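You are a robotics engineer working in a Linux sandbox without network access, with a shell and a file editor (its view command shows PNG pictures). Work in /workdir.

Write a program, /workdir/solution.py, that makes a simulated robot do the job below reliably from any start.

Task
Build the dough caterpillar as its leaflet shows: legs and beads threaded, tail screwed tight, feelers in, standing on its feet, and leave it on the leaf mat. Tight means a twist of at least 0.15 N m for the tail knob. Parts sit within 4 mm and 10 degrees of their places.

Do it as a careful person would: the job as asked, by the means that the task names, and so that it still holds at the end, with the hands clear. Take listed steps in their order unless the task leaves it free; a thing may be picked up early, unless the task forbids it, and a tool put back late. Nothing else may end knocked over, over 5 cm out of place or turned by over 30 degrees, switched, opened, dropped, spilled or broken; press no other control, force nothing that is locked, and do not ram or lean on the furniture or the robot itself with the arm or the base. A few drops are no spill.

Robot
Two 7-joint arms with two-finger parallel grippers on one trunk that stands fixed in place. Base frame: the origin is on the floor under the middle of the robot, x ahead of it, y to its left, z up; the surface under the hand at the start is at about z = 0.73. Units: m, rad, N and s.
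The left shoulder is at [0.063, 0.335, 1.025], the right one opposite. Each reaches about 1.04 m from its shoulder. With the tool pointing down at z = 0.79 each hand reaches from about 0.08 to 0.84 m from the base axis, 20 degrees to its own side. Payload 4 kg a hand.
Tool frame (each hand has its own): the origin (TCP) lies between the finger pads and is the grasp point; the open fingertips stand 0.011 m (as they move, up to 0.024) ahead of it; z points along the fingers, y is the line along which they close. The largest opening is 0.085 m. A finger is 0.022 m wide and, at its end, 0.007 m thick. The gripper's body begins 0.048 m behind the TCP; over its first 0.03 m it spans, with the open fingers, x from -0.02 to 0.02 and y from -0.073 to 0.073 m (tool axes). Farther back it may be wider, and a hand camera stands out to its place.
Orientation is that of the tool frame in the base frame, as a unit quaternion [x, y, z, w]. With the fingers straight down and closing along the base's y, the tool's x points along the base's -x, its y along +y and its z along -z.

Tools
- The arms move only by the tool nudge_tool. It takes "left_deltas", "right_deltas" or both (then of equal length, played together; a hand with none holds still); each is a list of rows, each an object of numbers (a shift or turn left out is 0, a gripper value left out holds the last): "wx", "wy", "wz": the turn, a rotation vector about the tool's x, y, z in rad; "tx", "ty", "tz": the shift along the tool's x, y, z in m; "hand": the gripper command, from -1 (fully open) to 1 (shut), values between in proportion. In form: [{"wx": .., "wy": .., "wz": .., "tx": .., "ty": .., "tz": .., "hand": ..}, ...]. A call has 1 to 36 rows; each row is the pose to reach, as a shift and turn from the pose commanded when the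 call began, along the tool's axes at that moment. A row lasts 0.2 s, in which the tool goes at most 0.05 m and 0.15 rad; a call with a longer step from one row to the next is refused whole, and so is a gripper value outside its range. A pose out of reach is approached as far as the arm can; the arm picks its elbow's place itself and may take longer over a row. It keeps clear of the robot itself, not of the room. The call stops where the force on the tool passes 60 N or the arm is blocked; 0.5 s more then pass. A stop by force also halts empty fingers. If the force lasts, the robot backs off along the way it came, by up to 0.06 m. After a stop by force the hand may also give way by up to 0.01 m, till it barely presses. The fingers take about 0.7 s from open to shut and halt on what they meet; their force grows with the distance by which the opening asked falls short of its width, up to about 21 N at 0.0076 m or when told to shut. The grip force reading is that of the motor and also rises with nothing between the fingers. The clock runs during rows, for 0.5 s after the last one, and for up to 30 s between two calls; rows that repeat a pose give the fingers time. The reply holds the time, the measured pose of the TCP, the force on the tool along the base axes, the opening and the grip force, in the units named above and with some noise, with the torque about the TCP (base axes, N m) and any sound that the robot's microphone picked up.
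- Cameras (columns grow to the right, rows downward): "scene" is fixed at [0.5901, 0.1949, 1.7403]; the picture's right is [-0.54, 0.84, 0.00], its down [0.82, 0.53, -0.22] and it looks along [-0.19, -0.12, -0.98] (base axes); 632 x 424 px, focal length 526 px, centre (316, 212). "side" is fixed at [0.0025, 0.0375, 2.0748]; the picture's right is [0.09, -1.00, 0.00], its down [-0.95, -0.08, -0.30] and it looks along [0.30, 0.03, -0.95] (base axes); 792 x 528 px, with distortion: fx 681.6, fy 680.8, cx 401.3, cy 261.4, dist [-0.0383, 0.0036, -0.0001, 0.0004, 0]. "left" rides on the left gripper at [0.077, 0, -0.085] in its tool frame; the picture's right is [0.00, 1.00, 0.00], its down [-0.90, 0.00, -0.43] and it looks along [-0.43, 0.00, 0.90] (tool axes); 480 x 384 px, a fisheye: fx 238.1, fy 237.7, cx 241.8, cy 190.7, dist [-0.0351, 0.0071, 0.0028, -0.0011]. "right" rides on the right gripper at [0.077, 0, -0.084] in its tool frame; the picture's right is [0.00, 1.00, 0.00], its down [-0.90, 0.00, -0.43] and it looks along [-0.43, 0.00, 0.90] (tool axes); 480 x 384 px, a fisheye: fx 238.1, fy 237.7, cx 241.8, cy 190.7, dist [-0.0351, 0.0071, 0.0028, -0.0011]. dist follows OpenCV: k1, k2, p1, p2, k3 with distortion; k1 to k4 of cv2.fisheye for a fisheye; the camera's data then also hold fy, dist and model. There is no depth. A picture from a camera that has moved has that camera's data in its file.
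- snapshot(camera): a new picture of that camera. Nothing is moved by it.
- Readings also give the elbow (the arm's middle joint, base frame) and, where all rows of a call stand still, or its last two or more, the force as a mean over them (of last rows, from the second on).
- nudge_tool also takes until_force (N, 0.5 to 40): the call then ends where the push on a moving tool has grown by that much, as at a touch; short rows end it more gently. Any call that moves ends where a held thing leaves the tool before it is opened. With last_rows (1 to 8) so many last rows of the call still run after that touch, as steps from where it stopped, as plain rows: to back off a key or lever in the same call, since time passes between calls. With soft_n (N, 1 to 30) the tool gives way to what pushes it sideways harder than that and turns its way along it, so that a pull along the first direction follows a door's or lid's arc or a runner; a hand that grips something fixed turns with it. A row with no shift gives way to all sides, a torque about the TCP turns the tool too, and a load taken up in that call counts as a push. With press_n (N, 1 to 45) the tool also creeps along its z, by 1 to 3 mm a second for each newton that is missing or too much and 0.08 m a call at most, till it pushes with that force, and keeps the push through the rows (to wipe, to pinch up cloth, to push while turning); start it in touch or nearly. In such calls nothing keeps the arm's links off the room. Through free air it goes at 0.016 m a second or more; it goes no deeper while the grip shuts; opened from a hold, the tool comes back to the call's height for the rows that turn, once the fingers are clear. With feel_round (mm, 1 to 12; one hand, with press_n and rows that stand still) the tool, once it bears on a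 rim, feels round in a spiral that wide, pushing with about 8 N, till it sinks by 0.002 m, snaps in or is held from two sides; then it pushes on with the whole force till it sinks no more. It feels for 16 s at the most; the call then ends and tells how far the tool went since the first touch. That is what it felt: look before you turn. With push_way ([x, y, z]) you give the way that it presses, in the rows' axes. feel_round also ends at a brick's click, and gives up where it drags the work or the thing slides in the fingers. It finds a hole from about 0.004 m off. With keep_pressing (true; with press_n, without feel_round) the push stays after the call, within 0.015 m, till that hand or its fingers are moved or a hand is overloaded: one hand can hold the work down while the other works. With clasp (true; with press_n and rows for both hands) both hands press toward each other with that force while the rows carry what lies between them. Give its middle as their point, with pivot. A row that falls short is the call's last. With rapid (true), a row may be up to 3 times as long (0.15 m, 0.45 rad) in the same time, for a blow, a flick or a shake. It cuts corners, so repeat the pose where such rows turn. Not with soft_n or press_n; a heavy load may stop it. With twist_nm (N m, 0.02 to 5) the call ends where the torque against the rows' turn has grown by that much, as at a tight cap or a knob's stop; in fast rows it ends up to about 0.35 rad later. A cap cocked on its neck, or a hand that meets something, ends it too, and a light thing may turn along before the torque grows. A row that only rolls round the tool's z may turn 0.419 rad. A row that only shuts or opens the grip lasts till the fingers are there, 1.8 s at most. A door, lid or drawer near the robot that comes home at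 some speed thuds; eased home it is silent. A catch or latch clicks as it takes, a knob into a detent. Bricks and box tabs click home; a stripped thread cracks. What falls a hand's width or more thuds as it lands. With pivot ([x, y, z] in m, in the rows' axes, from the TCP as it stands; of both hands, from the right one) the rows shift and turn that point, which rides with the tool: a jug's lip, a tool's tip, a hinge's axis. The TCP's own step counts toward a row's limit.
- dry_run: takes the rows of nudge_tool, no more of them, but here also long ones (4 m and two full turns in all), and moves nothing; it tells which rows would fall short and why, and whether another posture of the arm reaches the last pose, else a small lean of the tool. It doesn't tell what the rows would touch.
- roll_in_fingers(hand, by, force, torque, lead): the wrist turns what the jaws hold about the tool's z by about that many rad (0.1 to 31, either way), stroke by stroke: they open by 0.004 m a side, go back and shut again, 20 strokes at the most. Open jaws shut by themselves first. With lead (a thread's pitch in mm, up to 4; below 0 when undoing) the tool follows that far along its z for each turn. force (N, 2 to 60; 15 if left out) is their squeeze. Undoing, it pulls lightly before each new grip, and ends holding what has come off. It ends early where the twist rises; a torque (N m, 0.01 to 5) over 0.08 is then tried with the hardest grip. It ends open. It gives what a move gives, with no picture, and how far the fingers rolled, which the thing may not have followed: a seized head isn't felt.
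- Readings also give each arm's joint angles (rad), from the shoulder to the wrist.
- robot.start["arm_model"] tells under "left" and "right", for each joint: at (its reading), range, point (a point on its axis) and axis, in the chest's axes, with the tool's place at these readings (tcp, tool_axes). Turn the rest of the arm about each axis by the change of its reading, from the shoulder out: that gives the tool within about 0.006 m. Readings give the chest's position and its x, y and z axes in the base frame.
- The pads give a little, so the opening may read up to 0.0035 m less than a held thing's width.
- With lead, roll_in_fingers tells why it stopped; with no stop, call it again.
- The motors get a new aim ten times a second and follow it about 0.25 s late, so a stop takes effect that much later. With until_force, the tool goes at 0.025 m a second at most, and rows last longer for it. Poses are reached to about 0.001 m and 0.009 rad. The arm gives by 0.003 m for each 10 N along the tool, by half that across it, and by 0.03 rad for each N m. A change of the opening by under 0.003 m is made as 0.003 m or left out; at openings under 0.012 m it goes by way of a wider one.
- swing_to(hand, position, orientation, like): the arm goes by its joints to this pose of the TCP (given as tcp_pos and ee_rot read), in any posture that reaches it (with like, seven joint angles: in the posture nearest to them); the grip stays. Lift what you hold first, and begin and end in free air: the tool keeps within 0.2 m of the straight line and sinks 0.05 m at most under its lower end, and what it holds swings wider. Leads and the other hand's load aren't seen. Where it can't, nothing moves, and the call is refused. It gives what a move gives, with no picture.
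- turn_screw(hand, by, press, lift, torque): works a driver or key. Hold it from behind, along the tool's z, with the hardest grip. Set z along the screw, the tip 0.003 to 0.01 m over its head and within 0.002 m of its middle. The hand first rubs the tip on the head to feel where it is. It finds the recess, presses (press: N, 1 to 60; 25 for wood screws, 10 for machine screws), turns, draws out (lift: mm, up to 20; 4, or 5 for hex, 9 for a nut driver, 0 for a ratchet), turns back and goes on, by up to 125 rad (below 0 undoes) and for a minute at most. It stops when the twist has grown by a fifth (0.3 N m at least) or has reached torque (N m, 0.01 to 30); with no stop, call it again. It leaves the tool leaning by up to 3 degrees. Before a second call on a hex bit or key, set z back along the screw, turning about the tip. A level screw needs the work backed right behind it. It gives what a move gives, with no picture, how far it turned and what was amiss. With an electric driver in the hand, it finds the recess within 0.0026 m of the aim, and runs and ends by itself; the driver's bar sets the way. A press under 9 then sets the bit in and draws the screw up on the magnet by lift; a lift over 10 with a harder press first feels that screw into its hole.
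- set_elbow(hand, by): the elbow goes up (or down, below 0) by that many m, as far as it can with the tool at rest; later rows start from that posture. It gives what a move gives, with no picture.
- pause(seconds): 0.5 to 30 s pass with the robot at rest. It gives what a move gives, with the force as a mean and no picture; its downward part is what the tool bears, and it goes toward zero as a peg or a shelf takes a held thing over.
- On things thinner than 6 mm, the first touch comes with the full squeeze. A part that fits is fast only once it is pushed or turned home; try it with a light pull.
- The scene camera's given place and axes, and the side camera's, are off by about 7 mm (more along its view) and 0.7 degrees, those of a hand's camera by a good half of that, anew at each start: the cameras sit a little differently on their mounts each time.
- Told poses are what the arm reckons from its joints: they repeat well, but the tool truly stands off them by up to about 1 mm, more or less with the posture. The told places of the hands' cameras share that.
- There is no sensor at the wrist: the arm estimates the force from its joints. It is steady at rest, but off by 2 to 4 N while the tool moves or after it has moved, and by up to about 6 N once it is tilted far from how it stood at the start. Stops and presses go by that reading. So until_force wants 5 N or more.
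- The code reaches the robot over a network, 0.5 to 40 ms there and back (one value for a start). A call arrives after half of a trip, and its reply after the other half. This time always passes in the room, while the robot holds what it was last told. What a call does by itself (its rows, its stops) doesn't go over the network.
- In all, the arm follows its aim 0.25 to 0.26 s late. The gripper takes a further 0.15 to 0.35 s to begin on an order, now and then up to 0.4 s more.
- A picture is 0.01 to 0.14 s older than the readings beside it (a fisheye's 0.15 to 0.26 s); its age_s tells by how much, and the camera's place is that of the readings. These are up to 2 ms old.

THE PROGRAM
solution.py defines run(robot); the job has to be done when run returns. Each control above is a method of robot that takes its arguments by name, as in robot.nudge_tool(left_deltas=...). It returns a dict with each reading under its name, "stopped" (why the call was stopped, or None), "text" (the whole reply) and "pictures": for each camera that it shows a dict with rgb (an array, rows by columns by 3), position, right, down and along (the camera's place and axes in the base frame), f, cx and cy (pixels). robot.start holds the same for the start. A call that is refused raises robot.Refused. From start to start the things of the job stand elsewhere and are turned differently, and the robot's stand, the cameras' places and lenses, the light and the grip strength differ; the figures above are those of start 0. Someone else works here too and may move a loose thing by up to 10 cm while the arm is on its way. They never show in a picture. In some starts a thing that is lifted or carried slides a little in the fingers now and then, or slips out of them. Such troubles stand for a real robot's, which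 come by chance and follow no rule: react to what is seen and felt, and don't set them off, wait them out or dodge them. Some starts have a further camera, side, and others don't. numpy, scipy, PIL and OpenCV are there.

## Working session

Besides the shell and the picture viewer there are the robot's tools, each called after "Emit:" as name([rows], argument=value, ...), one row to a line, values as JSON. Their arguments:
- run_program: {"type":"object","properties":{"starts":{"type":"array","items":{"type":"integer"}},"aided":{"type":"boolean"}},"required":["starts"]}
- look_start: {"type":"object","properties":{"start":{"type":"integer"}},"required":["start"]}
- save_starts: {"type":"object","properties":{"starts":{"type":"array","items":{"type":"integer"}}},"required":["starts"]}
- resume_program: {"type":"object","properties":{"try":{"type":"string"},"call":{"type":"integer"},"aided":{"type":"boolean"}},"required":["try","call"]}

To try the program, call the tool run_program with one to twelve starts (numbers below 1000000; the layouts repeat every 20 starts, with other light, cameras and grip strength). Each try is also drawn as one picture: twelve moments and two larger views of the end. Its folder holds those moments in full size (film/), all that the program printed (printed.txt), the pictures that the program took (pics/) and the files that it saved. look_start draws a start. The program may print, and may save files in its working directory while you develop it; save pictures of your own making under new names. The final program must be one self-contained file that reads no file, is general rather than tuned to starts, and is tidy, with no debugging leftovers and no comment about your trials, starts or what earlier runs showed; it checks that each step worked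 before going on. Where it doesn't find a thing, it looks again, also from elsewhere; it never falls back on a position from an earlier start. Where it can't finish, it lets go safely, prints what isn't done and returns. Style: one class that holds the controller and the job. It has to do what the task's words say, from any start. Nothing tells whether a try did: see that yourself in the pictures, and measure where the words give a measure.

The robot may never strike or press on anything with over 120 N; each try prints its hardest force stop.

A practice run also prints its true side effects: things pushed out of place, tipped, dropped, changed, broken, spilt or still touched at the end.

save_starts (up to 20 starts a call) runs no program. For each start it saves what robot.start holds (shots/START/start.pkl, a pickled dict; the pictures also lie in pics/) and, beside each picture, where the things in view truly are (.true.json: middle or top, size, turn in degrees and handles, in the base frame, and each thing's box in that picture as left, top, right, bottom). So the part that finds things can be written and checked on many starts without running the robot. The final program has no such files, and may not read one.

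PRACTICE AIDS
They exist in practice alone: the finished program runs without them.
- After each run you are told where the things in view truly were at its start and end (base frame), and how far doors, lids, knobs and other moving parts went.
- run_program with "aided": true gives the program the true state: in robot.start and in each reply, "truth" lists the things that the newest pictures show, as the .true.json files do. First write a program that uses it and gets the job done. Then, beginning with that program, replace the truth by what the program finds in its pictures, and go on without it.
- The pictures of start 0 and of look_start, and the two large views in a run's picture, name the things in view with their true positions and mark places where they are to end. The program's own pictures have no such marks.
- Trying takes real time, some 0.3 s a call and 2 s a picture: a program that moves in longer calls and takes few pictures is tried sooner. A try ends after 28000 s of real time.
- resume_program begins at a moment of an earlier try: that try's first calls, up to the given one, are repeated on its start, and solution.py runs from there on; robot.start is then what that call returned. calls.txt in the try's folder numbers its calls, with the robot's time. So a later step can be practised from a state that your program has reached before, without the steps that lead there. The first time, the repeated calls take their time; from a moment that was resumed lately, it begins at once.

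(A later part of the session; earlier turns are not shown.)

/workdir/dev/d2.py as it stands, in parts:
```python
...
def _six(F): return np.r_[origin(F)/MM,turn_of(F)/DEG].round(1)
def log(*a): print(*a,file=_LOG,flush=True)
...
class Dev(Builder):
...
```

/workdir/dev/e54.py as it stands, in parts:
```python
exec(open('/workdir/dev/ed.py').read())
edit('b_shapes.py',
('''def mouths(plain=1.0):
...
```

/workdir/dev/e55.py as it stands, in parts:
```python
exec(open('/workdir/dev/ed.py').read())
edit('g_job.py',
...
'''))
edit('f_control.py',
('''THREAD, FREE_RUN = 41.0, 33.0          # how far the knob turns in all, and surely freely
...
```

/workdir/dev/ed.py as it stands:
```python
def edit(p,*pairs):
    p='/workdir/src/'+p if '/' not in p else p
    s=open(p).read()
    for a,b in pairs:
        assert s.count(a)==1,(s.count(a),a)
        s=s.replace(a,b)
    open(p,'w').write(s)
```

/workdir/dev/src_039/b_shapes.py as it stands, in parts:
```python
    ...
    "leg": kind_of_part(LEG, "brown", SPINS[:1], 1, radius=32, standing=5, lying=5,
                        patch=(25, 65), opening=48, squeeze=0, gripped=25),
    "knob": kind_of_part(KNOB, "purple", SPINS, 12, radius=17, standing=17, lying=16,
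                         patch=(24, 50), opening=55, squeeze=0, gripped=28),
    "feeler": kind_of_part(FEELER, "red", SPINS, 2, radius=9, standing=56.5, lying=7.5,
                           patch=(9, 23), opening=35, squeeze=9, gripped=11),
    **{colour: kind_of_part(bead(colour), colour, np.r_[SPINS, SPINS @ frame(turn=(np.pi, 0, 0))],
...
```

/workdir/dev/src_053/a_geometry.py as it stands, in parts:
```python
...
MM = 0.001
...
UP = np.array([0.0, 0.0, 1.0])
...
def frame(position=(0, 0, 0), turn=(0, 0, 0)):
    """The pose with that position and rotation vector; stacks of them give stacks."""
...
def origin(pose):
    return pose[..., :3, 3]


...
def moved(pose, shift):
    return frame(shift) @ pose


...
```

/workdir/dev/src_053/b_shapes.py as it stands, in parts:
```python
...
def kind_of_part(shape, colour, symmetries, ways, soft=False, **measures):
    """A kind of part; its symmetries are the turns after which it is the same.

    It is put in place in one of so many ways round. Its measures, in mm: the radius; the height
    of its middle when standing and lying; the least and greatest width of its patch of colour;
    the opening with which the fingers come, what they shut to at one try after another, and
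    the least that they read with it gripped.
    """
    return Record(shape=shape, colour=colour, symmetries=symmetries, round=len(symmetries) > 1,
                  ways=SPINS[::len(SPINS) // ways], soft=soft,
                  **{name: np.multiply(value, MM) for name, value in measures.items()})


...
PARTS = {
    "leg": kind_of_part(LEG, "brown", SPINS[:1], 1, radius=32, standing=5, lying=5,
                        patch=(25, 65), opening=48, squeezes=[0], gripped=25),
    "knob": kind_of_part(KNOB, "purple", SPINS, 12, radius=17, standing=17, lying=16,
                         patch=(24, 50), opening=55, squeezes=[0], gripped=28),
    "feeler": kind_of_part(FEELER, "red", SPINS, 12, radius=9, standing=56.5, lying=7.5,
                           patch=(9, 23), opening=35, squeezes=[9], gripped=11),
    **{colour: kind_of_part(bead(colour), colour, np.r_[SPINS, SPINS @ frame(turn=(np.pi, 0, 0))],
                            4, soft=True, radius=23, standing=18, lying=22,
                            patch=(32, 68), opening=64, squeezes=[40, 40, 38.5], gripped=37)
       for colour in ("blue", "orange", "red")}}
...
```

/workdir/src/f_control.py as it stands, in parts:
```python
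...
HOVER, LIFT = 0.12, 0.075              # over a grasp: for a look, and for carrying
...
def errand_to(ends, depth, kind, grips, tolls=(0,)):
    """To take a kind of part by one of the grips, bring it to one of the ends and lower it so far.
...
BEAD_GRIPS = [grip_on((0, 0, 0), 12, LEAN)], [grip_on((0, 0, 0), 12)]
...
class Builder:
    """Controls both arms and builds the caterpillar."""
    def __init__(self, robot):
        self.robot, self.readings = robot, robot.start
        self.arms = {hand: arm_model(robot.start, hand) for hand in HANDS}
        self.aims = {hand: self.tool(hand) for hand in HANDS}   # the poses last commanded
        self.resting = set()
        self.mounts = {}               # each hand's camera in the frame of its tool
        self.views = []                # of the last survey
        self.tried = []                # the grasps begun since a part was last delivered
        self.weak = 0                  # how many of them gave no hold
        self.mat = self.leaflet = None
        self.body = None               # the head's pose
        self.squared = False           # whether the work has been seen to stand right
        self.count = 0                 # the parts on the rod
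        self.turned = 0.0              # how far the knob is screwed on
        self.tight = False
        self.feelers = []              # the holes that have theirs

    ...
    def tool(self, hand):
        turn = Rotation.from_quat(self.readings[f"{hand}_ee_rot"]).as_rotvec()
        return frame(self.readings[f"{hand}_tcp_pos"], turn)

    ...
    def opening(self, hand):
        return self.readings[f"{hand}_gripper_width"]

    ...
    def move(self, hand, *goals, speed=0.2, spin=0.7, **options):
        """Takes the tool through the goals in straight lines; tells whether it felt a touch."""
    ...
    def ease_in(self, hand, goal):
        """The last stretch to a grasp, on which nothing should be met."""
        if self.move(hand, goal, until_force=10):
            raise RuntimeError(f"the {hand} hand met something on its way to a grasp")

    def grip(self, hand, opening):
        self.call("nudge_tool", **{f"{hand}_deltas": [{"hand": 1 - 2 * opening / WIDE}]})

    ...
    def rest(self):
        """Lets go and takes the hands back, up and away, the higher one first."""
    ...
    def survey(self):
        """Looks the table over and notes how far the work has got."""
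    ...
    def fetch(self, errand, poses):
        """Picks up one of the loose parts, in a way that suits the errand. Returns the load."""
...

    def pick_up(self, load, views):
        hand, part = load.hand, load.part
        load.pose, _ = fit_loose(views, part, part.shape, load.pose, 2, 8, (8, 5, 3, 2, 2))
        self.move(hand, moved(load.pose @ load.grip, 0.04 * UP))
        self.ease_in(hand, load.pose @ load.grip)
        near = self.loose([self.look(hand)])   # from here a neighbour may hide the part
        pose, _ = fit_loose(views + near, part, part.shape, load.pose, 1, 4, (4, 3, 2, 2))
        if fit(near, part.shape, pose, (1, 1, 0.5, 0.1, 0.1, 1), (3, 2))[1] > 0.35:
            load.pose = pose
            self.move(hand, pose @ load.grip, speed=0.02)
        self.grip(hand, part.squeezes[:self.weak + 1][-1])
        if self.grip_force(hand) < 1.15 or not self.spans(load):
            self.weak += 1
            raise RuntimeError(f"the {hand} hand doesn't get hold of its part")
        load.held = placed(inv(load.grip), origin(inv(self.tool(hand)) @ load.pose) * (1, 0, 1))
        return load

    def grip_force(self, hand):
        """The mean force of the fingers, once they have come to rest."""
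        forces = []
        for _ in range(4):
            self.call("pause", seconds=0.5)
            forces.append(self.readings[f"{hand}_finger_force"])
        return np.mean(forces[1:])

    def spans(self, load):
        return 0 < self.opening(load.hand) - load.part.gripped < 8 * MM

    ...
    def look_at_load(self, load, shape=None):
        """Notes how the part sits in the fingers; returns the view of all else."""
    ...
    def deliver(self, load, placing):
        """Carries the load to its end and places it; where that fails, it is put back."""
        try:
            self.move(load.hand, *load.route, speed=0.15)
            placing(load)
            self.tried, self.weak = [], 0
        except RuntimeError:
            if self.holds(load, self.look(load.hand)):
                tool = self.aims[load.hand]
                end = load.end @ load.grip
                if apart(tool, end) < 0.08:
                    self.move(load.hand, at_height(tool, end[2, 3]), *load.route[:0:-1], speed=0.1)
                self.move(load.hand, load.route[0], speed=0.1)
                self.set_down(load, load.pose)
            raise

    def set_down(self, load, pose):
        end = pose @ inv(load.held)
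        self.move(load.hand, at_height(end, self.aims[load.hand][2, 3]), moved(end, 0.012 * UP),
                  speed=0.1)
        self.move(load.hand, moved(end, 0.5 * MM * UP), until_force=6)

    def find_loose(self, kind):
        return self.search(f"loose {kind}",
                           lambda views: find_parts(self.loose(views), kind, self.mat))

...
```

Emit:
run_program(starts=[35,27,25,6,34,36,37,38,12,13], aided=true)

```text
start 35: the program ran to its end; ended at 416 s after 305 calls; force stops 0; side effects: none; picture: runs/054_start35/film.png
truly, at the start (base frame, m): leaf mat top [0.535, 0.04, 0.732], turned -90.0 degrees; caterpillar head middle [0.54, 0.096, 0.864], turned -17.0 degrees; leg piece middle [0.361, 0.121, 0.735], turned -34.0 degrees; dough bead middle [0.357, 0.012, 0.748], turned 78.0 degrees; dough bead middle [0.458, 0.29, 0.748], turned 68.0 degrees; leg piece middle [0.37, -0.215, 0.735], turned 30.0 degrees; dough bead middle [0.351, -0.102, 0.748], turned 110.0 degrees; dough bead middle [0.342, 0.213, 0.748], turned 83.0 degrees; leg piece middle [0.376, 0.342, 0.735], turned 145.0 degrees; dough bead middle [0.489, -0.232, 0.748], turned 80.0 degrees; feeler middle [0.545, 0.356, 0.765], turned 88.0 degrees; feeler middle [0.543, 0.308, 0.765], turned 88.0 degrees; tail knob middle [0.614, -0.201, 0.747], turned -74.0 degrees; door lever middle [0.088, 0.522, 1.021], turned to -0.0 degrees (shut 0.0, open 40.0); feeler block middle [0.544, 0.332, 0.741], turned -92.0 degrees; dough caterpillar leaflet middle [0.754, 0.096, 0.863], turned -89.0 degrees
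truly, at the end (base frame, m): leaf mat top [0.535, 0.04, 0.732], turned -90.0 degrees; caterpillar head middle [0.54, 0.096, 0.864], turned -17.0 degrees; leg piece middle [0.361, 0.121, 0.735], turned -34.0 degrees; dough bead middle [0.357, 0.012, 0.748], turned 75.0 degrees; dough bead middle [0.458, 0.292, 0.748], turned 72.0 degrees; leg piece middle [0.37, -0.215, 0.735], turned 30.0 degrees; dough bead middle [0.349, -0.102, 0.748], turned 106.0 degrees; dough bead middle [0.339, 0.213, 0.748], turned 78.0 degrees; leg piece middle [0.376, 0.342, 0.735], turned 145.0 degrees; dough bead middle [0.489, -0.234, 0.748], turned 75.0 degrees; feeler middle [0.545, 0.356, 0.765], turned 88.0 degrees; feeler middle [0.543, 0.308, 0.765], turned 88.0 degrees; tail knob middle [0.614, -0.201, 0.747], turned -74.0 degrees; feeler block middle [0.544, 0.332, 0.741], turned -92.0 degrees; heart middle [0.467, -0.383, 0.739], turned -80.0 degrees; flower middle [0.56, -0.395, 0.739], turned -55.0 degrees
truly, parts that move: door lever turns from 0 (shut) to 40 (open) degrees: -0 at the start, -0 to -0 on the way, -0 at the end
cwd 35 0.0385

start 27: the program ran to its end; ended at 399 s after 296 calls; force stops 0; side effects: grub red1 broken; picture: runs/054_start27/film.png
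truly, at the start (base frame, m): leaf mat top [0.535, 0.04, 0.732], turned -90.0 degrees; caterpillar head middle [0.524, 0.039, 0.864], turned 35.0 degrees; leg piece middle [0.345, 0.095, 0.735], turned -29.0 degrees; dough bead middle [0.35, -0.016, 0.748], turned 113.0 degrees; dough bead middle [0.443, 0.315, 0.748], turned 81.0 degrees; leg piece middle [0.49, -0.287, 0.735], turned 25.0 degrees; dough bead middle [0.316, -0.095, 0.748], turned 92.0 degrees; dough bead middle [0.351, 0.207, 0.748], turned 99.0 degrees; leg piece middle [0.366, 0.306, 0.735], turned 146.0 degrees; dough bead middle [0.487, -0.198, 0.748], turned 91.0 degrees; feeler middle [0.529, 0.36, 0.765], turned 126.0 degrees; feeler middle [0.557, 0.321, 0.765], turned 126.0 degrees; tail knob middle [0.589, -0.235, 0.747], turned -81.0 degrees; feeler block middle [0.543, 0.34, 0.741], turned -54.0 degrees
truly, at the end (base frame, m): leaf mat top [0.535, 0.04, 0.732], turned -90.0 degrees; caterpillar head middle [0.524, 0.039, 0.864], turned 35.0 degrees; leg piece middle [0.345, 0.095, 0.735], turned -29.0 degrees; dough bead middle [0.349, -0.018, 0.748], turned 110.0 degrees; dough bead middle [0.442, 0.317, 0.748], turned 77.0 degrees; leg piece middle [0.49, -0.287, 0.735], turned 25.0 degrees; dough bead middle [0.315, -0.095, 0.748], turned 93.0 degrees; dough bead middle [0.351, 0.207, 0.748], turned 105.0 degrees; leg piece middle [0.366, 0.306, 0.735], turned 146.0 degrees; dough bead middle [0.485, -0.197, 0.748], turned 92.0 degrees; feeler middle [0.529, 0.36, 0.765], turned 126.0 degrees; feeler middle [0.557, 0.321, 0.765], turned 126.0 degrees; tail knob middle [0.589, -0.235, 0.747], turned -81.0 degrees; feeler block middle [0.543, 0.34, 0.741], turned -54.0 degrees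; heart middle [0.467, -0.383, 0.739], turned -80.0 degrees; door lever middle [0.089, 0.522, 1.021], turned to -0.0 degrees (shut 0.0, open 40.0)
truly, parts that move: door lever turns from 0 (shut) to 40 (open) degrees: -0 at the start, -0 to -0 on the way, -0 at the end
cwd 27 0.0385

start 25: the program ran to its end; ended at 403 s after 298 calls; force stops 0; side effects: none; picture: runs/054_start25/film.png
truly, at the start (base frame, m): leaf mat top [0.535, 0.04, 0.732], turned -90.0 degrees; caterpillar head middle [0.525, 0.09, 0.864], turned -6.0 degrees; leg piece middle [0.367, 0.065, 0.735], turned 1.0 degrees; dough bead middle [0.351, -0.018, 0.748], turned 110.0 degrees; dough bead middle [0.458, 0.341, 0.748], turned 78.0 degrees; leg piece middle [0.376, -0.237, 0.735], turned 27.0 degrees; dough bead middle [0.346, -0.099, 0.748], turned 89.0 degrees; dough bead middle [0.388, 0.196, 0.748], turned 96.0 degrees; leg piece middle [0.369, 0.286, 0.735], turned 154.0 degrees; dough bead middle [0.458, -0.247, 0.748], turned 81.0 degrees; feeler middle [0.599, 0.34, 0.765], turned 90.0 degrees; feeler middle [0.599, 0.292, 0.765], turned 90.0 degrees; tail knob middle [0.595, -0.234, 0.747], turned -56.0 degrees; door lever middle [0.089, 0.522, 1.021], turned to -0.0 degrees (shut 0.0, open 40.0); dough caterpillar leaflet middle [0.768, -0.026, 0.863], turned -90.0 degrees; feeler block middle [0.599, 0.316, 0.741], turned -90.0 degrees
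truly, at the end (base frame, m): leaf mat top [0.535, 0.04, 0.732], turned -90.0 degrees; caterpillar head middle [0.525, 0.09, 0.864], turned -6.0 degrees; leg piece middle [0.367, 0.065, 0.735], turned 1.0 degrees; dough bead middle [0.35, -0.019, 0.748], turned 105.0 degrees; dough bead middle [0.457, 0.341, 0.748], turned 75.0 degrees; leg piece middle [0.376, -0.237, 0.735], turned 27.0 degrees; dough bead middle [0.344, -0.097, 0.748], turned 89.0 degrees; dough bead middle [0.386, 0.196, 0.748], turned 100.0 degrees; leg piece middle [0.369, 0.286, 0.735], turned 154.0 degrees; dough bead middle [0.456, -0.246, 0.748], turned 76.0 degrees; feeler middle [0.599, 0.34, 0.765], turned 90.0 degrees; feeler middle [0.599, 0.292, 0.765], turned 90.0 degrees; tail knob middle [0.595, -0.234, 0.747], turned -56.0 degrees; feeler block middle [0.599, 0.316, 0.741], turned -90.0 degrees; heart middle [0.467, -0.383, 0.739], turned -80.0 degrees; dough caterpillar leaflet middle [0.768, -0.026, 0.863], turned -90.0 degrees
truly, parts that move: door lever turns from 0 (shut) to 40 (open) degrees: -0 at the start, -0 to -0 on the way, -0 at the end
cwd 25 0.0385

start 6: the program ran to its end; ended at 405 s after 298 calls; force stops 0; side effects: grub red1 broken; grub blue2 broken; grub orange2 broken; picture: runs/054_start6/film.png
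truly, at the start (base frame, m): leaf mat top [0.535, 0.04, 0.732], turned -90.0 degrees; caterpillar head middle [0.518, -0.014, 0.864], turned -14.0 degrees; leg piece middle [0.326, 0.087, 0.735], turned -14.0 degrees; dough bead middle [0.334, -0.011, 0.748], turned 102.0 degrees; dough bead middle [0.453, 0.339, 0.748], turned 71.0 degrees; leg piece middle [0.356, -0.237, 0.735], turned 53.0 degrees; dough bead middle [0.311, -0.083, 0.748], turned 80.0 degrees; dough bead middle [0.333, 0.171, 0.748], turned 84.0 degrees; leg piece middle [0.346, 0.301, 0.735], turned -171.0 degrees; dough bead middle [0.485, -0.216, 0.748], turned 77.0 degrees; feeler middle [0.566, 0.348, 0.765], turned 78.0 degrees; feeler middle [0.556, 0.301, 0.765], turned 78.0 degrees; tail knob middle [0.557, -0.234, 0.747], turned -82.0 degrees; door lever middle [0.089, 0.522, 1.021], turned to -0.0 degrees (shut 0.0, open 40.0); feeler block middle [0.561, 0.324, 0.741], turned -102.0 degrees
truly, at the end (base frame, m): leaf mat top [0.535, 0.04, 0.732], turned -90.0 degrees; caterpillar head middle [0.518, -0.014, 0.864], turned -14.0 degrees; leg piece middle [0.326, 0.087, 0.735], turned -14.0 degrees; dough bead middle [0.335, -0.012, 0.748], turned 105.0 degrees; dough bead middle [0.454, 0.341, 0.748], turned 75.0 degrees; leg piece middle [0.356, -0.237, 0.735], turned 53.0 degrees; dough bead middle [0.31, -0.084, 0.748], turned 75.0 degrees; dough bead middle [0.332, 0.17, 0.748], turned 82.0 degrees; leg piece middle [0.346, 0.301, 0.735], turned -171.0 degrees; dough bead middle [0.484, -0.216, 0.748], turned 75.0 degrees; feeler middle [0.566, 0.348, 0.765], turned 78.0 degrees; feeler middle [0.556, 0.301, 0.765], turned 78.0 degrees; tail knob middle [0.557, -0.234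, 0.747], turned -82.0 degrees; feeler block middle [0.561, 0.324, 0.741], turned -102.0 degrees; heart middle [0.467, -0.383, 0.739], turned -80.0 degrees; door lever middle [0.089, 0.522, 1.021], turned to -0.0 degrees (shut 0.0, open 40.0)
truly, parts that move: door lever turns from 0 (shut) to 40 (open) degrees: -0 at the start, -0 to -0 on the way, -0 at the end
cwd 6 0.0385

start 34: the program ran to its end; ended at 390 s after 298 calls; force stops 0; side effects: grub orange1 broken; grub red1 broken; grub blue2 broken; grub orange2 broken; picture: runs/054_start34/film.png
truly, at the start (base frame, m): leaf mat top [0.535, 0.04, 0.732], turned -90.0 degrees; caterpillar head middle [0.552, 0.055, 0.864], turned 25.0 degrees; leg piece middle [0.357, 0.092, 0.735], turned -5.0 degrees; dough bead middle [0.325, 0.004, 0.748], turned 70.0 degrees; dough bead middle [0.486, 0.286, 0.748], turned 105.0 degrees; leg piece middle [0.333, -0.186, 0.735], turned -2.0 degrees; dough bead middle [0.379, -0.088, 0.748], turned 70.0 degrees; dough bead middle [0.348, 0.171, 0.748], turned 77.0 degrees; leg piece middle [0.375, 0.364, 0.735], turned 146.0 degrees; dough bead middle [0.542, -0.273, 0.748], turned 81.0 degrees; feeler middle [0.593, 0.334, 0.765], turned 69.0 degrees; feeler middle [0.576, 0.289, 0.765], turned 69.0 degrees; tail knob middle [0.658, -0.213, 0.747], turned -72.0 degrees; feeler block middle [0.584, 0.312, 0.741], turned -111.0 degrees; door lever middle [0.088, 0.522, 1.021], turned to -0.0 degrees (shut 0.0, open 40.0); dough caterpillar leaflet middle [0.756, 0.09, 0.863], turned -90.0 degrees
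truly, at the end (base frame, m): leaf mat top [0.535, 0.04, 0.732], turned -90.0 degrees; caterpillar head middle [0.552, 0.055, 0.864], turned 25.0 degrees; leg piece middle [0.357, 0.092, 0.735], turned -5.0 degrees; dough bead middle [0.324, 0.005, 0.748], turned 75.0 degrees; dough bead middle [0.487, 0.286, 0.748], turned 105.0 degrees; leg piece middle [0.333, -0.186, 0.735], turned -2.0 degrees; dough bead middle [0.379, -0.087, 0.748], turned 75.0 degrees; dough bead middle [0.349, 0.171, 0.748], turned 75.0 degrees; leg piece middle [0.375, 0.364, 0.735], turned 146.0 degrees; dough bead middle [0.542, -0.274, 0.748], turned 77.0 degrees; feeler middle [0.593, 0.334, 0.765], turned 69.0 degrees; feeler middle [0.576, 0.289, 0.765], turned 69.0 degrees; tail knob middle [0.658, -0.213, 0.747], turned -72.0 degrees; feeler block middle [0.584, 0.312, 0.741], turned -111.0 degrees; heart middle [0.467, -0.383, 0.739], turned -80.0 degrees; door lever middle [0.088, 0.522, 1.021], turned to -0.0 degrees (shut 0.0, open 40.0)
truly, parts that move: door lever turns from 0 (shut) to 40 (open) degrees: -0 at the start, -0 to -0 on the way, -0 at the end
cwd 34 0.0385

start 36: the program ran to its end; ended at 390 s after 297 calls; force stops 0; side effects: none; picture: runs/054_start36/film.png
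truly, at the start (base frame, m): leaf mat top [0.535, 0.04, 0.732], turned -90.0 degrees; caterpillar head middle [0.503, 0.014, 0.864], turned 10.0 degrees; leg piece middle [0.364, 0.091, 0.735], turned -16.0 degrees; dough bead middle [0.361, -0.034, 0.748], turned 76.0 degrees; dough bead middle [0.437, 0.336, 0.748], turned 76.0 degrees; leg piece middle [0.337, -0.201, 0.735], turned 18.0 degrees; dough bead middle [0.352, -0.116, 0.748], turned 96.0 degrees; dough bead middle [0.373, 0.203, 0.748], turned 91.0 degrees; leg piece middle [0.349, 0.343, 0.735], turned 145.0 degrees; dough bead middle [0.464, -0.238, 0.748], turned 83.0 degrees; feeler middle [0.544, 0.356, 0.765], turned 70.0 degrees; feeler middle [0.528, 0.311, 0.765], turned 70.0 degrees; tail knob middle [0.534, -0.221, 0.747], turned -64.0 degrees; door lever middle [0.089, 0.522, 1.021], turned to -0.0 degrees (shut 0.0, open 40.0); feeler block middle [0.536, 0.334, 0.741], turned -110.0 degrees; dough caterpillar leaflet middle [0.754, 0.001, 0.863], turned -92.0 degrees
truly, at the end (base frame, m): leaf mat top [0.535, 0.04, 0.732], turned -90.0 degrees; caterpillar head middle [0.503, 0.014, 0.864], turned 10.0 degrees; leg piece middle [0.364, 0.091, 0.735], turned -16.0 degrees; dough bead middle [0.361, -0.033, 0.748], turned 75.0 degrees; dough bead middle [0.436, 0.336, 0.748], turned 75.0 degrees; leg piece middle [0.337, -0.201, 0.735], turned 18.0 degrees; dough bead middle [0.352, -0.113, 0.748], turned 99.0 degrees; dough bead middle [0.371, 0.203, 0.748], turned 91.0 degrees; leg piece middle [0.349, 0.343, 0.735], turned 145.0 degrees; dough bead middle [0.462, -0.238, 0.748], turned 81.0 degrees; feeler middle [0.544, 0.356, 0.765], turned 70.0 degrees; feeler middle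 [0.528, 0.311, 0.765], turned 70.0 degrees; tail knob middle [0.534, -0.221, 0.747], turned -64.0 degrees; feeler block middle [0.536, 0.334, 0.741], turned -110.0 degrees; heart middle [0.467, -0.383, 0.739], turned -80.0 degrees; door lever middle [0.089, 0.522, 1.021], turned to -0.0 degrees (shut 0.0, open 40.0)
truly, parts that move: door lever turns from 0 (shut) to 40 (open) degrees: -0 at the start, -0 to -0 on the way, -0 at the end
cwd 36 0.039200000000000006

start 37: the program ran to its end; ended at 398 s after 296 calls; force stops 0; side effects: grub blue2 broken; picture: runs/054_start37/film.png
truly, at the start (base frame, m): leaf mat top [0.535, 0.04, 0.732], turned -90.0 degrees; caterpillar head middle [0.519, 0.085, 0.864], turned 17.0 degrees; leg piece middle [0.344, 0.105, 0.735], turned -12.0 degrees; dough bead middle [0.321, 0.011, 0.748], turned 110.0 degrees; dough bead middle [0.456, 0.285, 0.748], turned 90.0 degrees; leg piece middle [0.364, -0.249, 0.735], turned 53.0 degrees; dough bead middle [0.362, -0.107, 0.748], turned 86.0 degrees; dough bead middle [0.383, 0.212, 0.748], turned 60.0 degrees; leg piece middle [0.367, 0.32, 0.735], turned 140.0 degrees; dough bead middle [0.478, -0.249, 0.748], turned 121.0 degrees; feeler middle [0.557, 0.343, 0.765], turned 53.0 degrees; feeler middle [0.527, 0.305, 0.765], turned 53.0 degrees; tail knob middle [0.693, -0.204, 0.747], turned -86.0 degrees; door lever middle [0.089, 0.522, 1.021], turned to -0.0 degrees (shut 0.0, open 40.0); feeler block middle [0.542, 0.324, 0.741], turned -127.0 degrees; dough caterpillar leaflet middle [0.755, 0.055, 0.863], turned -91.0 degrees
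truly, at the end (base frame, m): leaf mat top [0.535, 0.04, 0.732], turned -90.0 degrees; caterpillar head middle [0.519, 0.085, 0.864], turned 17.0 degrees; leg piece middle [0.344, 0.105, 0.735], turned -12.0 degrees; dough bead middle [0.32, 0.011, 0.748], turned 106.0 degrees; dough bead middle [0.455, 0.286, 0.748], turned 89.0 degrees; leg piece middle [0.364, -0.249, 0.735], turned 53.0 degrees; dough bead middle [0.361, -0.107, 0.748], turned 83.0 degrees; dough bead middle [0.383, 0.212, 0.748], turned 60.0 degrees; leg piece middle [0.367, 0.32, 0.735], turned 140.0 degrees; dough bead middle [0.476, -0.248, 0.748], turned 122.0 degrees; feeler middle [0.557, 0.343, 0.765], turned 53.0 degrees; feeler middle [0.527, 0.305, 0.765], turned 53.0 degrees; tail knob middle [0.693, -0.204, 0.747], turned -86.0 degrees; feeler block middle [0.542, 0.324, 0.741], turned -127.0 degrees; heart middle [0.467, -0.383, 0.739], turned -80.0 degrees; door lever middle [0.089, 0.522, 1.021], turned to -0.0 degrees (shut 0.0, open 40.0)
truly, parts that move: door lever turns from 0 (shut) to 40 (open) degrees: -0 at the start, -0 to -0 on the way, -0 at the end
cwd 37 0.039200000000000006

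start 38: the program ran to its end; ended at 390 s after 293 calls; force stops 0; side effects: grub red1 broken; picture: runs/054_start38/film.png
truly, at the start (base frame, m): leaf mat top [0.535, 0.04, 0.732], turned -90.0 degrees; caterpillar head middle [0.547, 0.07, 0.864], turned 6.0 degrees; leg piece middle [0.359, 0.082, 0.735], turned 9.0 degrees; dough bead middle [0.379, -0.008, 0.748], turned 121.0 degrees; dough bead middle [0.433, 0.305, 0.748], turned 67.0 degrees; leg piece middle [0.33, -0.205, 0.735], turned 27.0 degrees; dough bead middle [0.323, -0.105, 0.748], turned 123.0 degrees; dough bead middle [0.329, 0.172, 0.748], turned 111.0 degrees; leg piece middle [0.352, 0.31, 0.735], turned 170.0 degrees; dough bead middle [0.462, -0.236, 0.748], turned 72.0 degrees; feeler middle [0.537, 0.382, 0.765], turned 103.0 degrees; feeler middle [0.548, 0.335, 0.765], turned 103.0 degrees; tail knob middle [0.645, -0.206, 0.747], turned -81.0 degrees; feeler block middle [0.543, 0.358, 0.741], turned -77.0 degrees; dough caterpillar leaflet middle [0.759, 0.158, 0.863], turned -90.0 degrees; heart middle [0.467, -0.383, 0.739], turned -80.0 degrees
truly, at the end (base frame, m): leaf mat top [0.535, 0.04, 0.732], turned -90.0 degrees; caterpillar head middle [0.547, 0.07, 0.864], turned 6.0 degrees; leg piece middle [0.359, 0.082, 0.735], turned 9.0 degrees; dough bead middle [0.379, -0.006, 0.748], turned 122.0 degrees; dough bead middle [0.432, 0.306, 0.748], turned 75.0 degrees; leg piece middle [0.33, -0.205, 0.735], turned 27.0 degrees; dough bead middle [0.321, -0.105, 0.748], turned 124.0 degrees; dough bead middle [0.328, 0.172, 0.748], turned 106.0 degrees; leg piece middle [0.352, 0.31, 0.735], turned 170.0 degrees; dough bead middle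 [0.462, -0.237, 0.748], turned 75.0 degrees; feeler middle [0.537, 0.382, 0.765], turned 103.0 degrees; feeler middle [0.548, 0.335, 0.765], turned 103.0 degrees; tail knob middle [0.645, -0.206, 0.747], turned -81.0 degrees; feeler block middle [0.543, 0.358, 0.741], turned -77.0 degrees; heart middle [0.467, -0.383, 0.739], turned -80.0 degrees; dough caterpillar leaflet middle [0.759, 0.158, 0.863], turned -90.0 degrees
truly, parts that move: door lever turns from 0 (shut) to 40 (open) degrees: -0 at the start, -0 to -0 on the way, -0 at the end
cwd 38 0.039200000000000006

start 12: the program ran to its end; ended at 333 s after 250 calls; force stops 0; side effects: none; picture: runs/054_start12/film.png
truly, at the start (base frame, m): leaf mat top [0.535, 0.04, 0.732], turned -90.0 degrees; caterpillar head middle [0.576, 0.072, 0.864], turned 33.0 degrees; leg piece middle [0.379, 0.092, 0.735], turned -20.0 degrees; dough bead middle [0.363, 0.007, 0.748], turned 71.0 degrees; dough bead middle [0.456, 0.344, 0.748], turned 81.0 degrees; leg piece middle [0.348, -0.237, 0.735], turned 21.0 degrees; dough bead middle [0.38, -0.083, 0.748], turned 99.0 degrees; dough bead middle [0.345, 0.176, 0.748], turned 105.0 degrees; leg piece middle [0.356, 0.271, 0.735], turned 173.0 degrees; dough bead middle [0.467, -0.246, 0.748], turned 72.0 degrees; feeler middle [0.563, 0.334, 0.765], turned 96.0 degrees; feeler middle [0.569, 0.286, 0.765], turned 96.0 degrees; tail knob middle [0.529, -0.239, 0.747], turned -82.0 degrees; feeler block middle [0.566, 0.31, 0.741], turned -84.0 degrees; door lever middle [0.089, 0.522, 1.021], turned to -0.0 degrees (shut 0.0, open 40.0); dough caterpillar leaflet middle [0.761, 0.029, 0.863], turned -88.0 degrees
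truly, at the end (base frame, m): leaf mat top [0.535, 0.04, 0.732], turned -90.0 degrees; caterpillar head middle [0.576, 0.072, 0.864], turned 33.0 degrees; leg piece middle [0.379, 0.092, 0.735], turned -20.0 degrees; dough bead middle [0.364, 0.006, 0.748], turned 75.0 degrees; dough bead middle [0.456, 0.344, 0.748], turned 81.0 degrees; leg piece middle [0.348, -0.237, 0.735], turned 21.0 degrees; dough bead middle [0.381, -0.082, 0.748], turned 105.0 degrees; dough bead middle [0.345, 0.177, 0.748], turned 105.0 degrees; leg piece middle [0.356, 0.271, 0.735], turned 173.0 degrees; dough bead middle [0.466, -0.245, 0.748], turned 75.0 degrees; feeler middle [0.563, 0.334, 0.765], turned 96.0 degrees; feeler middle [0.569, 0.286, 0.765], turned 96.0 degrees; tail knob middle [0.529, -0.239, 0.747], turned -82.0 degrees; feeler block middle [0.566, 0.31, 0.741], turned -84.0 degrees; heart middle [0.467, -0.383, 0.739], turned -80.0 degrees; door lever middle [0.089, 0.522, 1.021], turned to -0.0 degrees (shut 0.0, open 40.0)
truly, parts that move: door lever turns from 0 (shut) to 40 (open) degrees: -0 at the start, -0 to -0 on the way, -0 at the end
cwd 12 0.039200000000000006

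start 13: the program ran to its end; ended at 382 s after 295 calls; force stops 0; side effects: grub red1 broken; grub orange2 broken; picture: runs/054_start13/film.png
truly, at the start (base frame, m): leaf mat top [0.535, 0.04, 0.732], turned -90.0 degrees; caterpillar head middle [0.551, -0.007, 0.864], turned 20.0 degrees; leg piece middle [0.338, 0.082, 0.735], turned 0.0 degrees; dough bead middle [0.389, 0.005, 0.748], turned 92.0 degrees; dough bead middle [0.51, 0.335, 0.748], turned 85.0 degrees; leg piece middle [0.397, -0.198, 0.735], turned 4.0 degrees; dough bead middle [0.382, -0.064, 0.748], turned 66.0 degrees; dough bead middle [0.379, 0.206, 0.748], turned 67.0 degrees; leg piece middle [0.416, 0.332, 0.735], turned -172.0 degrees; dough bead middle [0.498, -0.215, 0.748], turned 89.0 degrees; feeler middle [0.618, 0.331, 0.765], turned 78.0 degrees; feeler middle [0.608, 0.284, 0.765], turned 78.0 degrees; tail knob middle [0.595, -0.205, 0.747], turned -59.0 degrees; feeler block middle [0.613, 0.307, 0.741], turned -102.0 degrees
truly, at the end (base frame, m): leaf mat top [0.535, 0.04, 0.732], turned -90.0 degrees; caterpillar head middle [0.551, -0.007, 0.864], turned 20.0 degrees; leg piece middle [0.338, 0.082, 0.735], turned 0.0 degrees; dough bead middle [0.39, 0.008, 0.748], turned 93.0 degrees; dough bead middle [0.51, 0.337, 0.748], turned 83.0 degrees; leg piece middle [0.397, -0.198, 0.735], turned 4.0 degrees; dough bead middle [0.383, -0.063, 0.748], turned 69.0 degrees; dough bead middle [0.379, 0.205, 0.748], turned 69.0 degrees; leg piece middle [0.416, 0.332, 0.735], turned -172.0 degrees; dough bead middle [0.5, -0.216, 0.748], turned 88.0 degrees; feeler middle [0.618, 0.331, 0.765], turned 78.0 degrees; feeler middle [0.608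, 0.284, 0.765], turned 78.0 degrees; tail knob middle [0.595, -0.205, 0.747], turned -59.0 degrees; feeler block middle [0.613, 0.307, 0.741], turned -102.0 degrees; heart middle [0.467, -0.383, 0.739], turned -80.0 degrees; door lever middle [0.088, 0.522, 1.021], turned to -0.0 degrees (shut 0.0, open 40.0)
truly, parts that move: door lever turns from 0 (shut) to 40 (open) degrees: -0 at the start, -0 to -0 on the way, -0 at the end
cwd 13 0.039200000000000006
```

```bash
cd /workdir; for s in 27 6 34 37 38 13 12 35; do echo "== $s"; grep "^##" runs/054_start$s/log.txt | cut -d' ' -f3- ; done
```

```text
== 27
blue 39.3/2.3>39.3/2.4 39.6/0.8!>39.3/0.4 38.7/1.1>38.7/1.1 39.3/1.6>39.3/1.1 38.4/1.8>38.1/1.2 38.1/1.4>38.1/1.7 38.7/2.2>38.4/1.5
blue 39.3/1.8>39.3/2.1 39.3/1.4!>38.7/1.5 38.7/1.2!>38.7/1.3 33.3/0.0>38.7/0.7 38.7/0.1!>39.3/0.9 38.4/0.9>38.4/0.8 38.7/0.8>38.7/0.9
orange 39.3/3.3>39.3/2.6 39.3/2.5>39.3/2.3 38.4/4.0>38.4/3.1 39.3/1.8!>39.3/1.3 38.4/3.2>38.1/1.9 38.4/2.1>38.4/1.9 38.7/1.5>38.7/1.3
orange 39.3/2.7>39.3/2.4 39.3/2.9>39.3/2.1 38.7/3.4>38.7/2.5 39.6/2.6>39.6/2.2 39.3/2.3>39.3/1.8 38.7/2.3>38.7/2.6 39.6/2.3>39.6/1.8
red 39.6/3.1>39.6/2.6 39.3/2.3>39.3/2.6 39.6/0.7!>39.6/0.6 39.3/1.5>38.7/1.1 38.7/0.8>38.7/1.0 39.3/1.5>38.7/1.0 39.3/1.5>39.3/1.0
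== 6
blue 38.9/2.5>38.9/1.9 39.3/1.8!>38.9/1.6 46.8/1.3!>39.3/1.6 38.4/2.6>38.4/2.0 38.9/2.4>38.9/2.0 38.9/2.3!>38.9/1.6 39.3/1.4>39.3/1.2
blue 39.3/2.0>39.3/2.5 33.6/0.1>39.3/0.6 38.9/0.0!>39.3/0.3 38.9/0.0!>38.9/0.7 39.3/0.9>39.3/0.4 39.3/0.6>39.3/0.6 38.4/0.2>38.4/0.4
orange 39.3/2.6>39.3/2.1 38.4/2.6>38.4/2.5 39.3/2.0>39.3/1.7 38.4/2.6>38.4/2.5 38.4/1.6>38.4/1.9 39.3/2.1>39.3/1.9 38.0/2.5>38.0/2.6
orange 38.9/0.1!>38.9/1.0 38.9/0.2!>38.4/0.4 38.9/0.7>38.9/1.0 32.3/11.8>39.3/0.9 37.2/1.7>37.2/1.5 38.4/1.5>38.4/1.4 38.9/1.1>38.9/1.7
red 31.9/12.6>38.9/0.6 38.9/0.2>38.9/0.3 37.2/2.1>37.2/1.3 37.2/1.2>37.2/1.2 38.9/1.6>38.9/1.7 38.9/1.2>38.9/0.6 34.9/20.5>39.3/1.2
== 34
blue 38.7/2.0>38.7/2.2 38.0/2.7>38.0/3.0 37.7/2.5>37.7/3.3 38.7/1.3>39.3/2.1 37.2/2.9>37.2/2.9 38.7/2.2>38.7/2.5 37.7/2.2>37.7/2.9
blue 38.7/2.0>38.7/2.0 38.0/0.1!>38.5/0.7 38.5/0.4>38.5/1.0 38.7/0.4>38.7/0.6 38.7/1.0>38.7/0.7 38.7/0.6>39.3/0.5 39.3/0.6>39.3/0.7
orange 38.7/2.1>38.7/1.9 38.7/0.1!>38.7/0.8 39.3/0.4>38.7/0.3 39.3/0.4>39.3/0.4 39.3/0.4>39.3/0.4 38.5/0.6>38.5/0.4 38.7/0.6>38.7/0.8
orange 39.3/0.9!>38.7/1.1 37.7/1.6>37.7/1.6 38.7/0.8>38.7/1.1 37.7/1.8>37.7/1.6 38.7/0.2>38.7/0.7 37.2/0.8>37.2/1.9 37.2/0.9>37.2/1.4
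red 38.7/2.6>38.7/2.0 37.7/3.5>37.7/3.2 36.9/4.0>36.9/4.2 37.2/3.7>37.2/3.6 38.7/0.8!>38.5/1.2 38.7/1.4>38.7/1.2 37.2/1.7>37.2/1.4
== 37
blue 40.0/0.7!>39.6/0.5 38.3/1.9>38.3/1.4 38.9/2.0>38.9/0.9 38.3/1.7>38.3/1.3 38.9/1.5>38.3/1.3 38.3/1.7>38.3/1.3 38.3/2.0>38.3/1.3
blue 40.0/1.1!>40.0/0.7 39.6/1.8>39.6/1.4 39.6/1.0!>39.6/0.8 39.2/2.1>39.2/1.3 39.6/1.9>39.6/1.4 38.9/1.3>38.9/1.3 39.2/1.8>38.9/1.2
orange 40.0/2.3>40.0/2.0 38.0/4.1>38.0/3.3 40.0/3.0>40.0/2.1 40.0/1.2!>40.0/1.2 39.6/2.7>39.6/1.6 39.6/1.0!>39.6/1.3 38.9/3.5>38.3/2.2
orange 40.3/0.7!>40.0/0.7 39.6/1.3>39.6/1.0 38.9/1.4>38.9/1.6 39.2/1.3>39.2/1.2 39.6/1.2>39.6/1.2 38.9/1.1>38.9/1.3 38.9/2.0>38.9/1.9
red 40.0/2.2>40.0/1.9 38.9/3.1>38.9/2.9 39.2/2.4>39.2/2.6 40.0/2.2>40.0/2.2 38.9/2.8>38.9/2.8 40.3/0.7!>40.0/0.7 39.6/0.9>39.6/0.9
== 38
blue 40.1/1.3>40.1/1.8 39.5/2.6>39.5/1.7 40.1/1.9>40.1/1.8 39.5/2.6>39.5/2.2 40.1/2.0!>40.1/2.1 38.0/0.0>40.1/1.0 39.5/1.9>39.1/1.2
blue 40.1/1.4>40.1/2.0 39.5/2.2>39.5/1.8 40.1/1.5>39.5/1.7 40.1/1.3>40.1/1.4 39.5/2.0>39.5/1.6 40.1/1.7>40.1/1.7 38.8/3.1>38.8/1.9
orange 40.1/1.4>40.1/1.8 39.5/1.6>39.5/2.1 40.1/1.4>39.5/1.8 40.1/1.5>39.1/1.8 39.5/2.1>39.5/1.9 39.5/1.8!>39.5/1.6 40.1/1.5>39.5/1.4
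orange 40.1/1.5>40.1/1.5 38.8/2.3>38.8/2.0 38.8/2.7>38.8/2.0 39.5/1.7!>39.5/1.3 40.1/1.4>40.1/1.5 38.8/1.8>38.8/2.2 39.1/3.3>38.8/2.1
red 40.1/2.2>40.1/1.9 39.5/2.4>39.5/2.2 40.1/2.5>40.1/1.7 40.1/1.8!>40.1/2.0 39.5/2.4>39.5/2.5 40.1/5.0>39.1/0.7 39.5/0.2>39.5/0.8
== 13
blue 40.8/0.1!>36.9/2.3 38.4/1.4>38.4/1.3 38.0/2.0>38.0/1.4 38.4/2.3>38.0/1.5 39.2/0.8>39.2/1.4 38.0/1.8>38.0/1.6 39.2/1.3>39.2/0.9
blue 39.2/2.5>39.2/2.4 39.6/2.0>39.6/2.2 37.6/4.5>37.6/4.2 38.8/3.2>38.8/2.8 38.0/3.0>38.4/3.3 38.0/3.7>38.0/4.0 37.6/3.2>38.0/4.1
orange 40.0/0.8!>39.6/1.0 39.2/1.1!>39.2/0.9 39.2/0.5>39.2/0.7 38.4/1.0>38.4/1.2 38.0/1.6>38.0/1.5 39.2/1.8>39.2/1.0 38.4/2.5>38.0/1.6
orange 38.0/3.6>38.0/3.7 37.2/3.8>37.6/4.2 38.0/3.2>38.0/3.4 39.6/2.0>39.6/2.1 38.0/3.1>38.0/3.4 39.2/0.8!>39.2/0.9 39.2/0.8>39.6/1.2
red 38.0/2.7>38.0/3.4 39.6/0.0!>40.0/0.8 39.2/0.8>39.2/0.4 39.2/1.3>39.2/0.8 38.0/1.7>38.0/1.6 39.2/1.1>39.2/0.9 39.2/0.9>39.2/0.6
== 12
blue 39.4/1.1>40.1/1.6 39.4/1.7!>39.4/1.4 40.1/1.2>40.1/1.7 39.1/1.9>39.1/1.9 39.4/1.4>39.4/1.3 39.1/4.4>39.4/1.3 40.1/1.6>39.1/1.7
blue 40.1/2.0>40.1/1.8 38.8/17.0>39.4/1.3 39.4/1.2>39.4/0.8 39.1/1.7!>39.1/0.8 39.4/0.8>39.4/0.6 39.4/0.7>39.4/0.8 39.4/1.8!>39.1/1.4
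orange 40.1/1.3>40.1/1.7 39.4/1.3>39.4/1.4 40.1/0.9>40.1/1.4 39.1/1.4>39.1/1.7 39.4/1.6>39.4/1.4 39.4/1.9!>39.4/1.7 39.4/1.7>40.1/1.5
red 40.1/2.0>40.1/1.8 39.4/1.7>39.4/1.8 40.1/1.6>40.1/1.7 39.4/1.3>39.4/1.7 40.1/1.1>40.1/1.4 39.4/0.8>39.4/1.6 40.1/1.7>40.5/1.5
== 35
blue 39.6/2.9>39.6/2.4 39.6/2.8>39.6/2.0 34.8/11.7>39.6/1.1 38.4/2.2>38.4/1.8 39.3/1.9>39.3/1.4 39.6/0.6!>38.4/1.7 39.3/1.4>39.3/1.0
blue 39.6/2.4>39.3/1.8 39.6/3.1>39.3/2.0 39.3/1.8>39.3/2.1 39.9/1.8!>39.6/1.2 39.3/1.8>39.3/1.3 39.3/1.5>38.7/1.5 39.6/2.0!>39.3/0.9
orange 39.9/1.3!>39.6/0.8 39.3/1.9>39.3/1.0 39.6/0.6!>39.3/0.6 39.3/1.5>38.7/0.9 38.4/1.7>38.4/1.1 38.7/1.4>38.7/1.2 38.4/1.8>38.1/1.2
orange 42.0/0.2!>39.3/1.9 39.9/1.1!>38.4/2.0 39.3/2.0>39.3/1.4 39.6/1.3!>39.6/1.0 39.6/2.1>39.3/1.5 39.3/1.6>38.7/1.5 36.9/15.9>39.6/1.3
red 39.6/2.3>39.6/2.1 39.6/2.1>39.3/2.0 39.6/2.6>39.3/1.9 39.6/2.6>39.3/1.8 39.6/3.1>39.3/1.6 39.3/2.6>39.3/2.1 39.6/2.4>39.3/2.0
```

```bash
cd /workdir && cat > dev/e56.py <<'EOF'
exec(open('/workdir/dev/ed.py').read())
edit('b_shapes.py',
('''    the opening with which the fingers come, what they shut to at one try after another, and
    the least that they read with it gripped.''','''    the opening with which the fingers come, what they shut to, and the least that they read with
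    it gripped.'''),
('opening=48, squeezes=[0]','opening=48, squeeze=0'),
('opening=55, squeezes=[0]','opening=55, squeeze=0'),
('squeezes=[9]','squeeze=9'),
('squeezes=[40, 40, 38.5]','squeeze=40'))
edit('f_control.py',
('''        self.weak = 0                  # how many of them gave no hold
''',''),
('self.tried, self.weak = [], 0','self.tried = []'),
('''    def pick_up(self, load, views):
        hand, part = load.hand, load.part
''','''    def pick_up(self, load, views):
        """Jaws that shut on a soft part may crush it: they are set above it and slid down over it."""
        hand, part = load.hand, load.part
        above = frame(22 * MM * part.soft * UP)
'''),
('''        self.ease_in(hand, load.pose @ load.grip)
''','''        self.ease_in(hand, above @ load.pose @ load.grip)
'''),
('''            self.move(hand, pose @ load.grip, speed=0.02)
        self.grip(hand, part.squeezes[:self.weak + 1][-1])
        if self.grip_force(hand) < 1.15 or not self.spans(load):
            self.weak += 1
''','''            self.move(hand, above @ pose @ load.grip, speed=0.02)
        self.grip(hand, part.squeeze)
        if part.soft:
            self.move(hand, load.pose @ load.grip, speed=0.015, until_force=15)
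        if self.grip_force(hand) < 0.0 or not self.spans(load):
'''))
EOF
python3 dev/e56.py; cat > dev/x55.py <<'EOF'
def run(robot):
    global DEV
    DEV=b=Dev(robot); b.setbacks=0; b.truth=None
    b.survey()
    def true(p):
        t=min((t for t in b.truth if 'centre' in t),key=lambda t:norm(np.array(t['centre'])-origin(p)))
        return t
    n=0
    for kind in ('blue','orange','red'):
        for pose in b.find_loose(kind):
            if pose[1,3]<-0.33: continue
            for ask,grips in ((40,0),(39,0),(40,1)):
                PARTS[kind].squeeze=ask*MM; b.tried=[]
                try:
                    load=b.fetch(errand_to([moved(pose,LIFT*UP)],LIFT,kind,BEAD_GRIPS[grips]),[pose]); h=load.hand
                    r=b.readings; s=f"w {b.opening(h)/MM:.1f} F {r[h+'_finger_force']} push {r[h+'_contact_force']} dz {(b.tool(h)-load.pose@load.grip)[2,3]/MM:.1f}"
                    b.move(h,moved(b.aims[h],0.06*UP),speed=0.15); f=Builder.grip_force(b,h); before=load.held
                    b.look_at_load(load); est=b.tool(h)@load.held; t=true(est)
                    log('##',kind,h,ask,grips,s,f'| up w {b.opening(h)/MM:.1f} F {f:.2f} change',_six(inv(before)@load.held),'true-est',((np.array(t['centre'])-origin(est))/MM).round(1),'tilt',t.get('tilt'))
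                    b.set_down(load,load.pose); b.grip(h,0.064); b.move(h,moved(b.aims[h],0.08*UP))
                except RuntimeError as e: log('## ERR',kind,ask,grips,e); b.rest()
            b.rest()
EOF
python3 dev/mk.py dev/d2.py dev/x55.py
```

```text
(no output)
```

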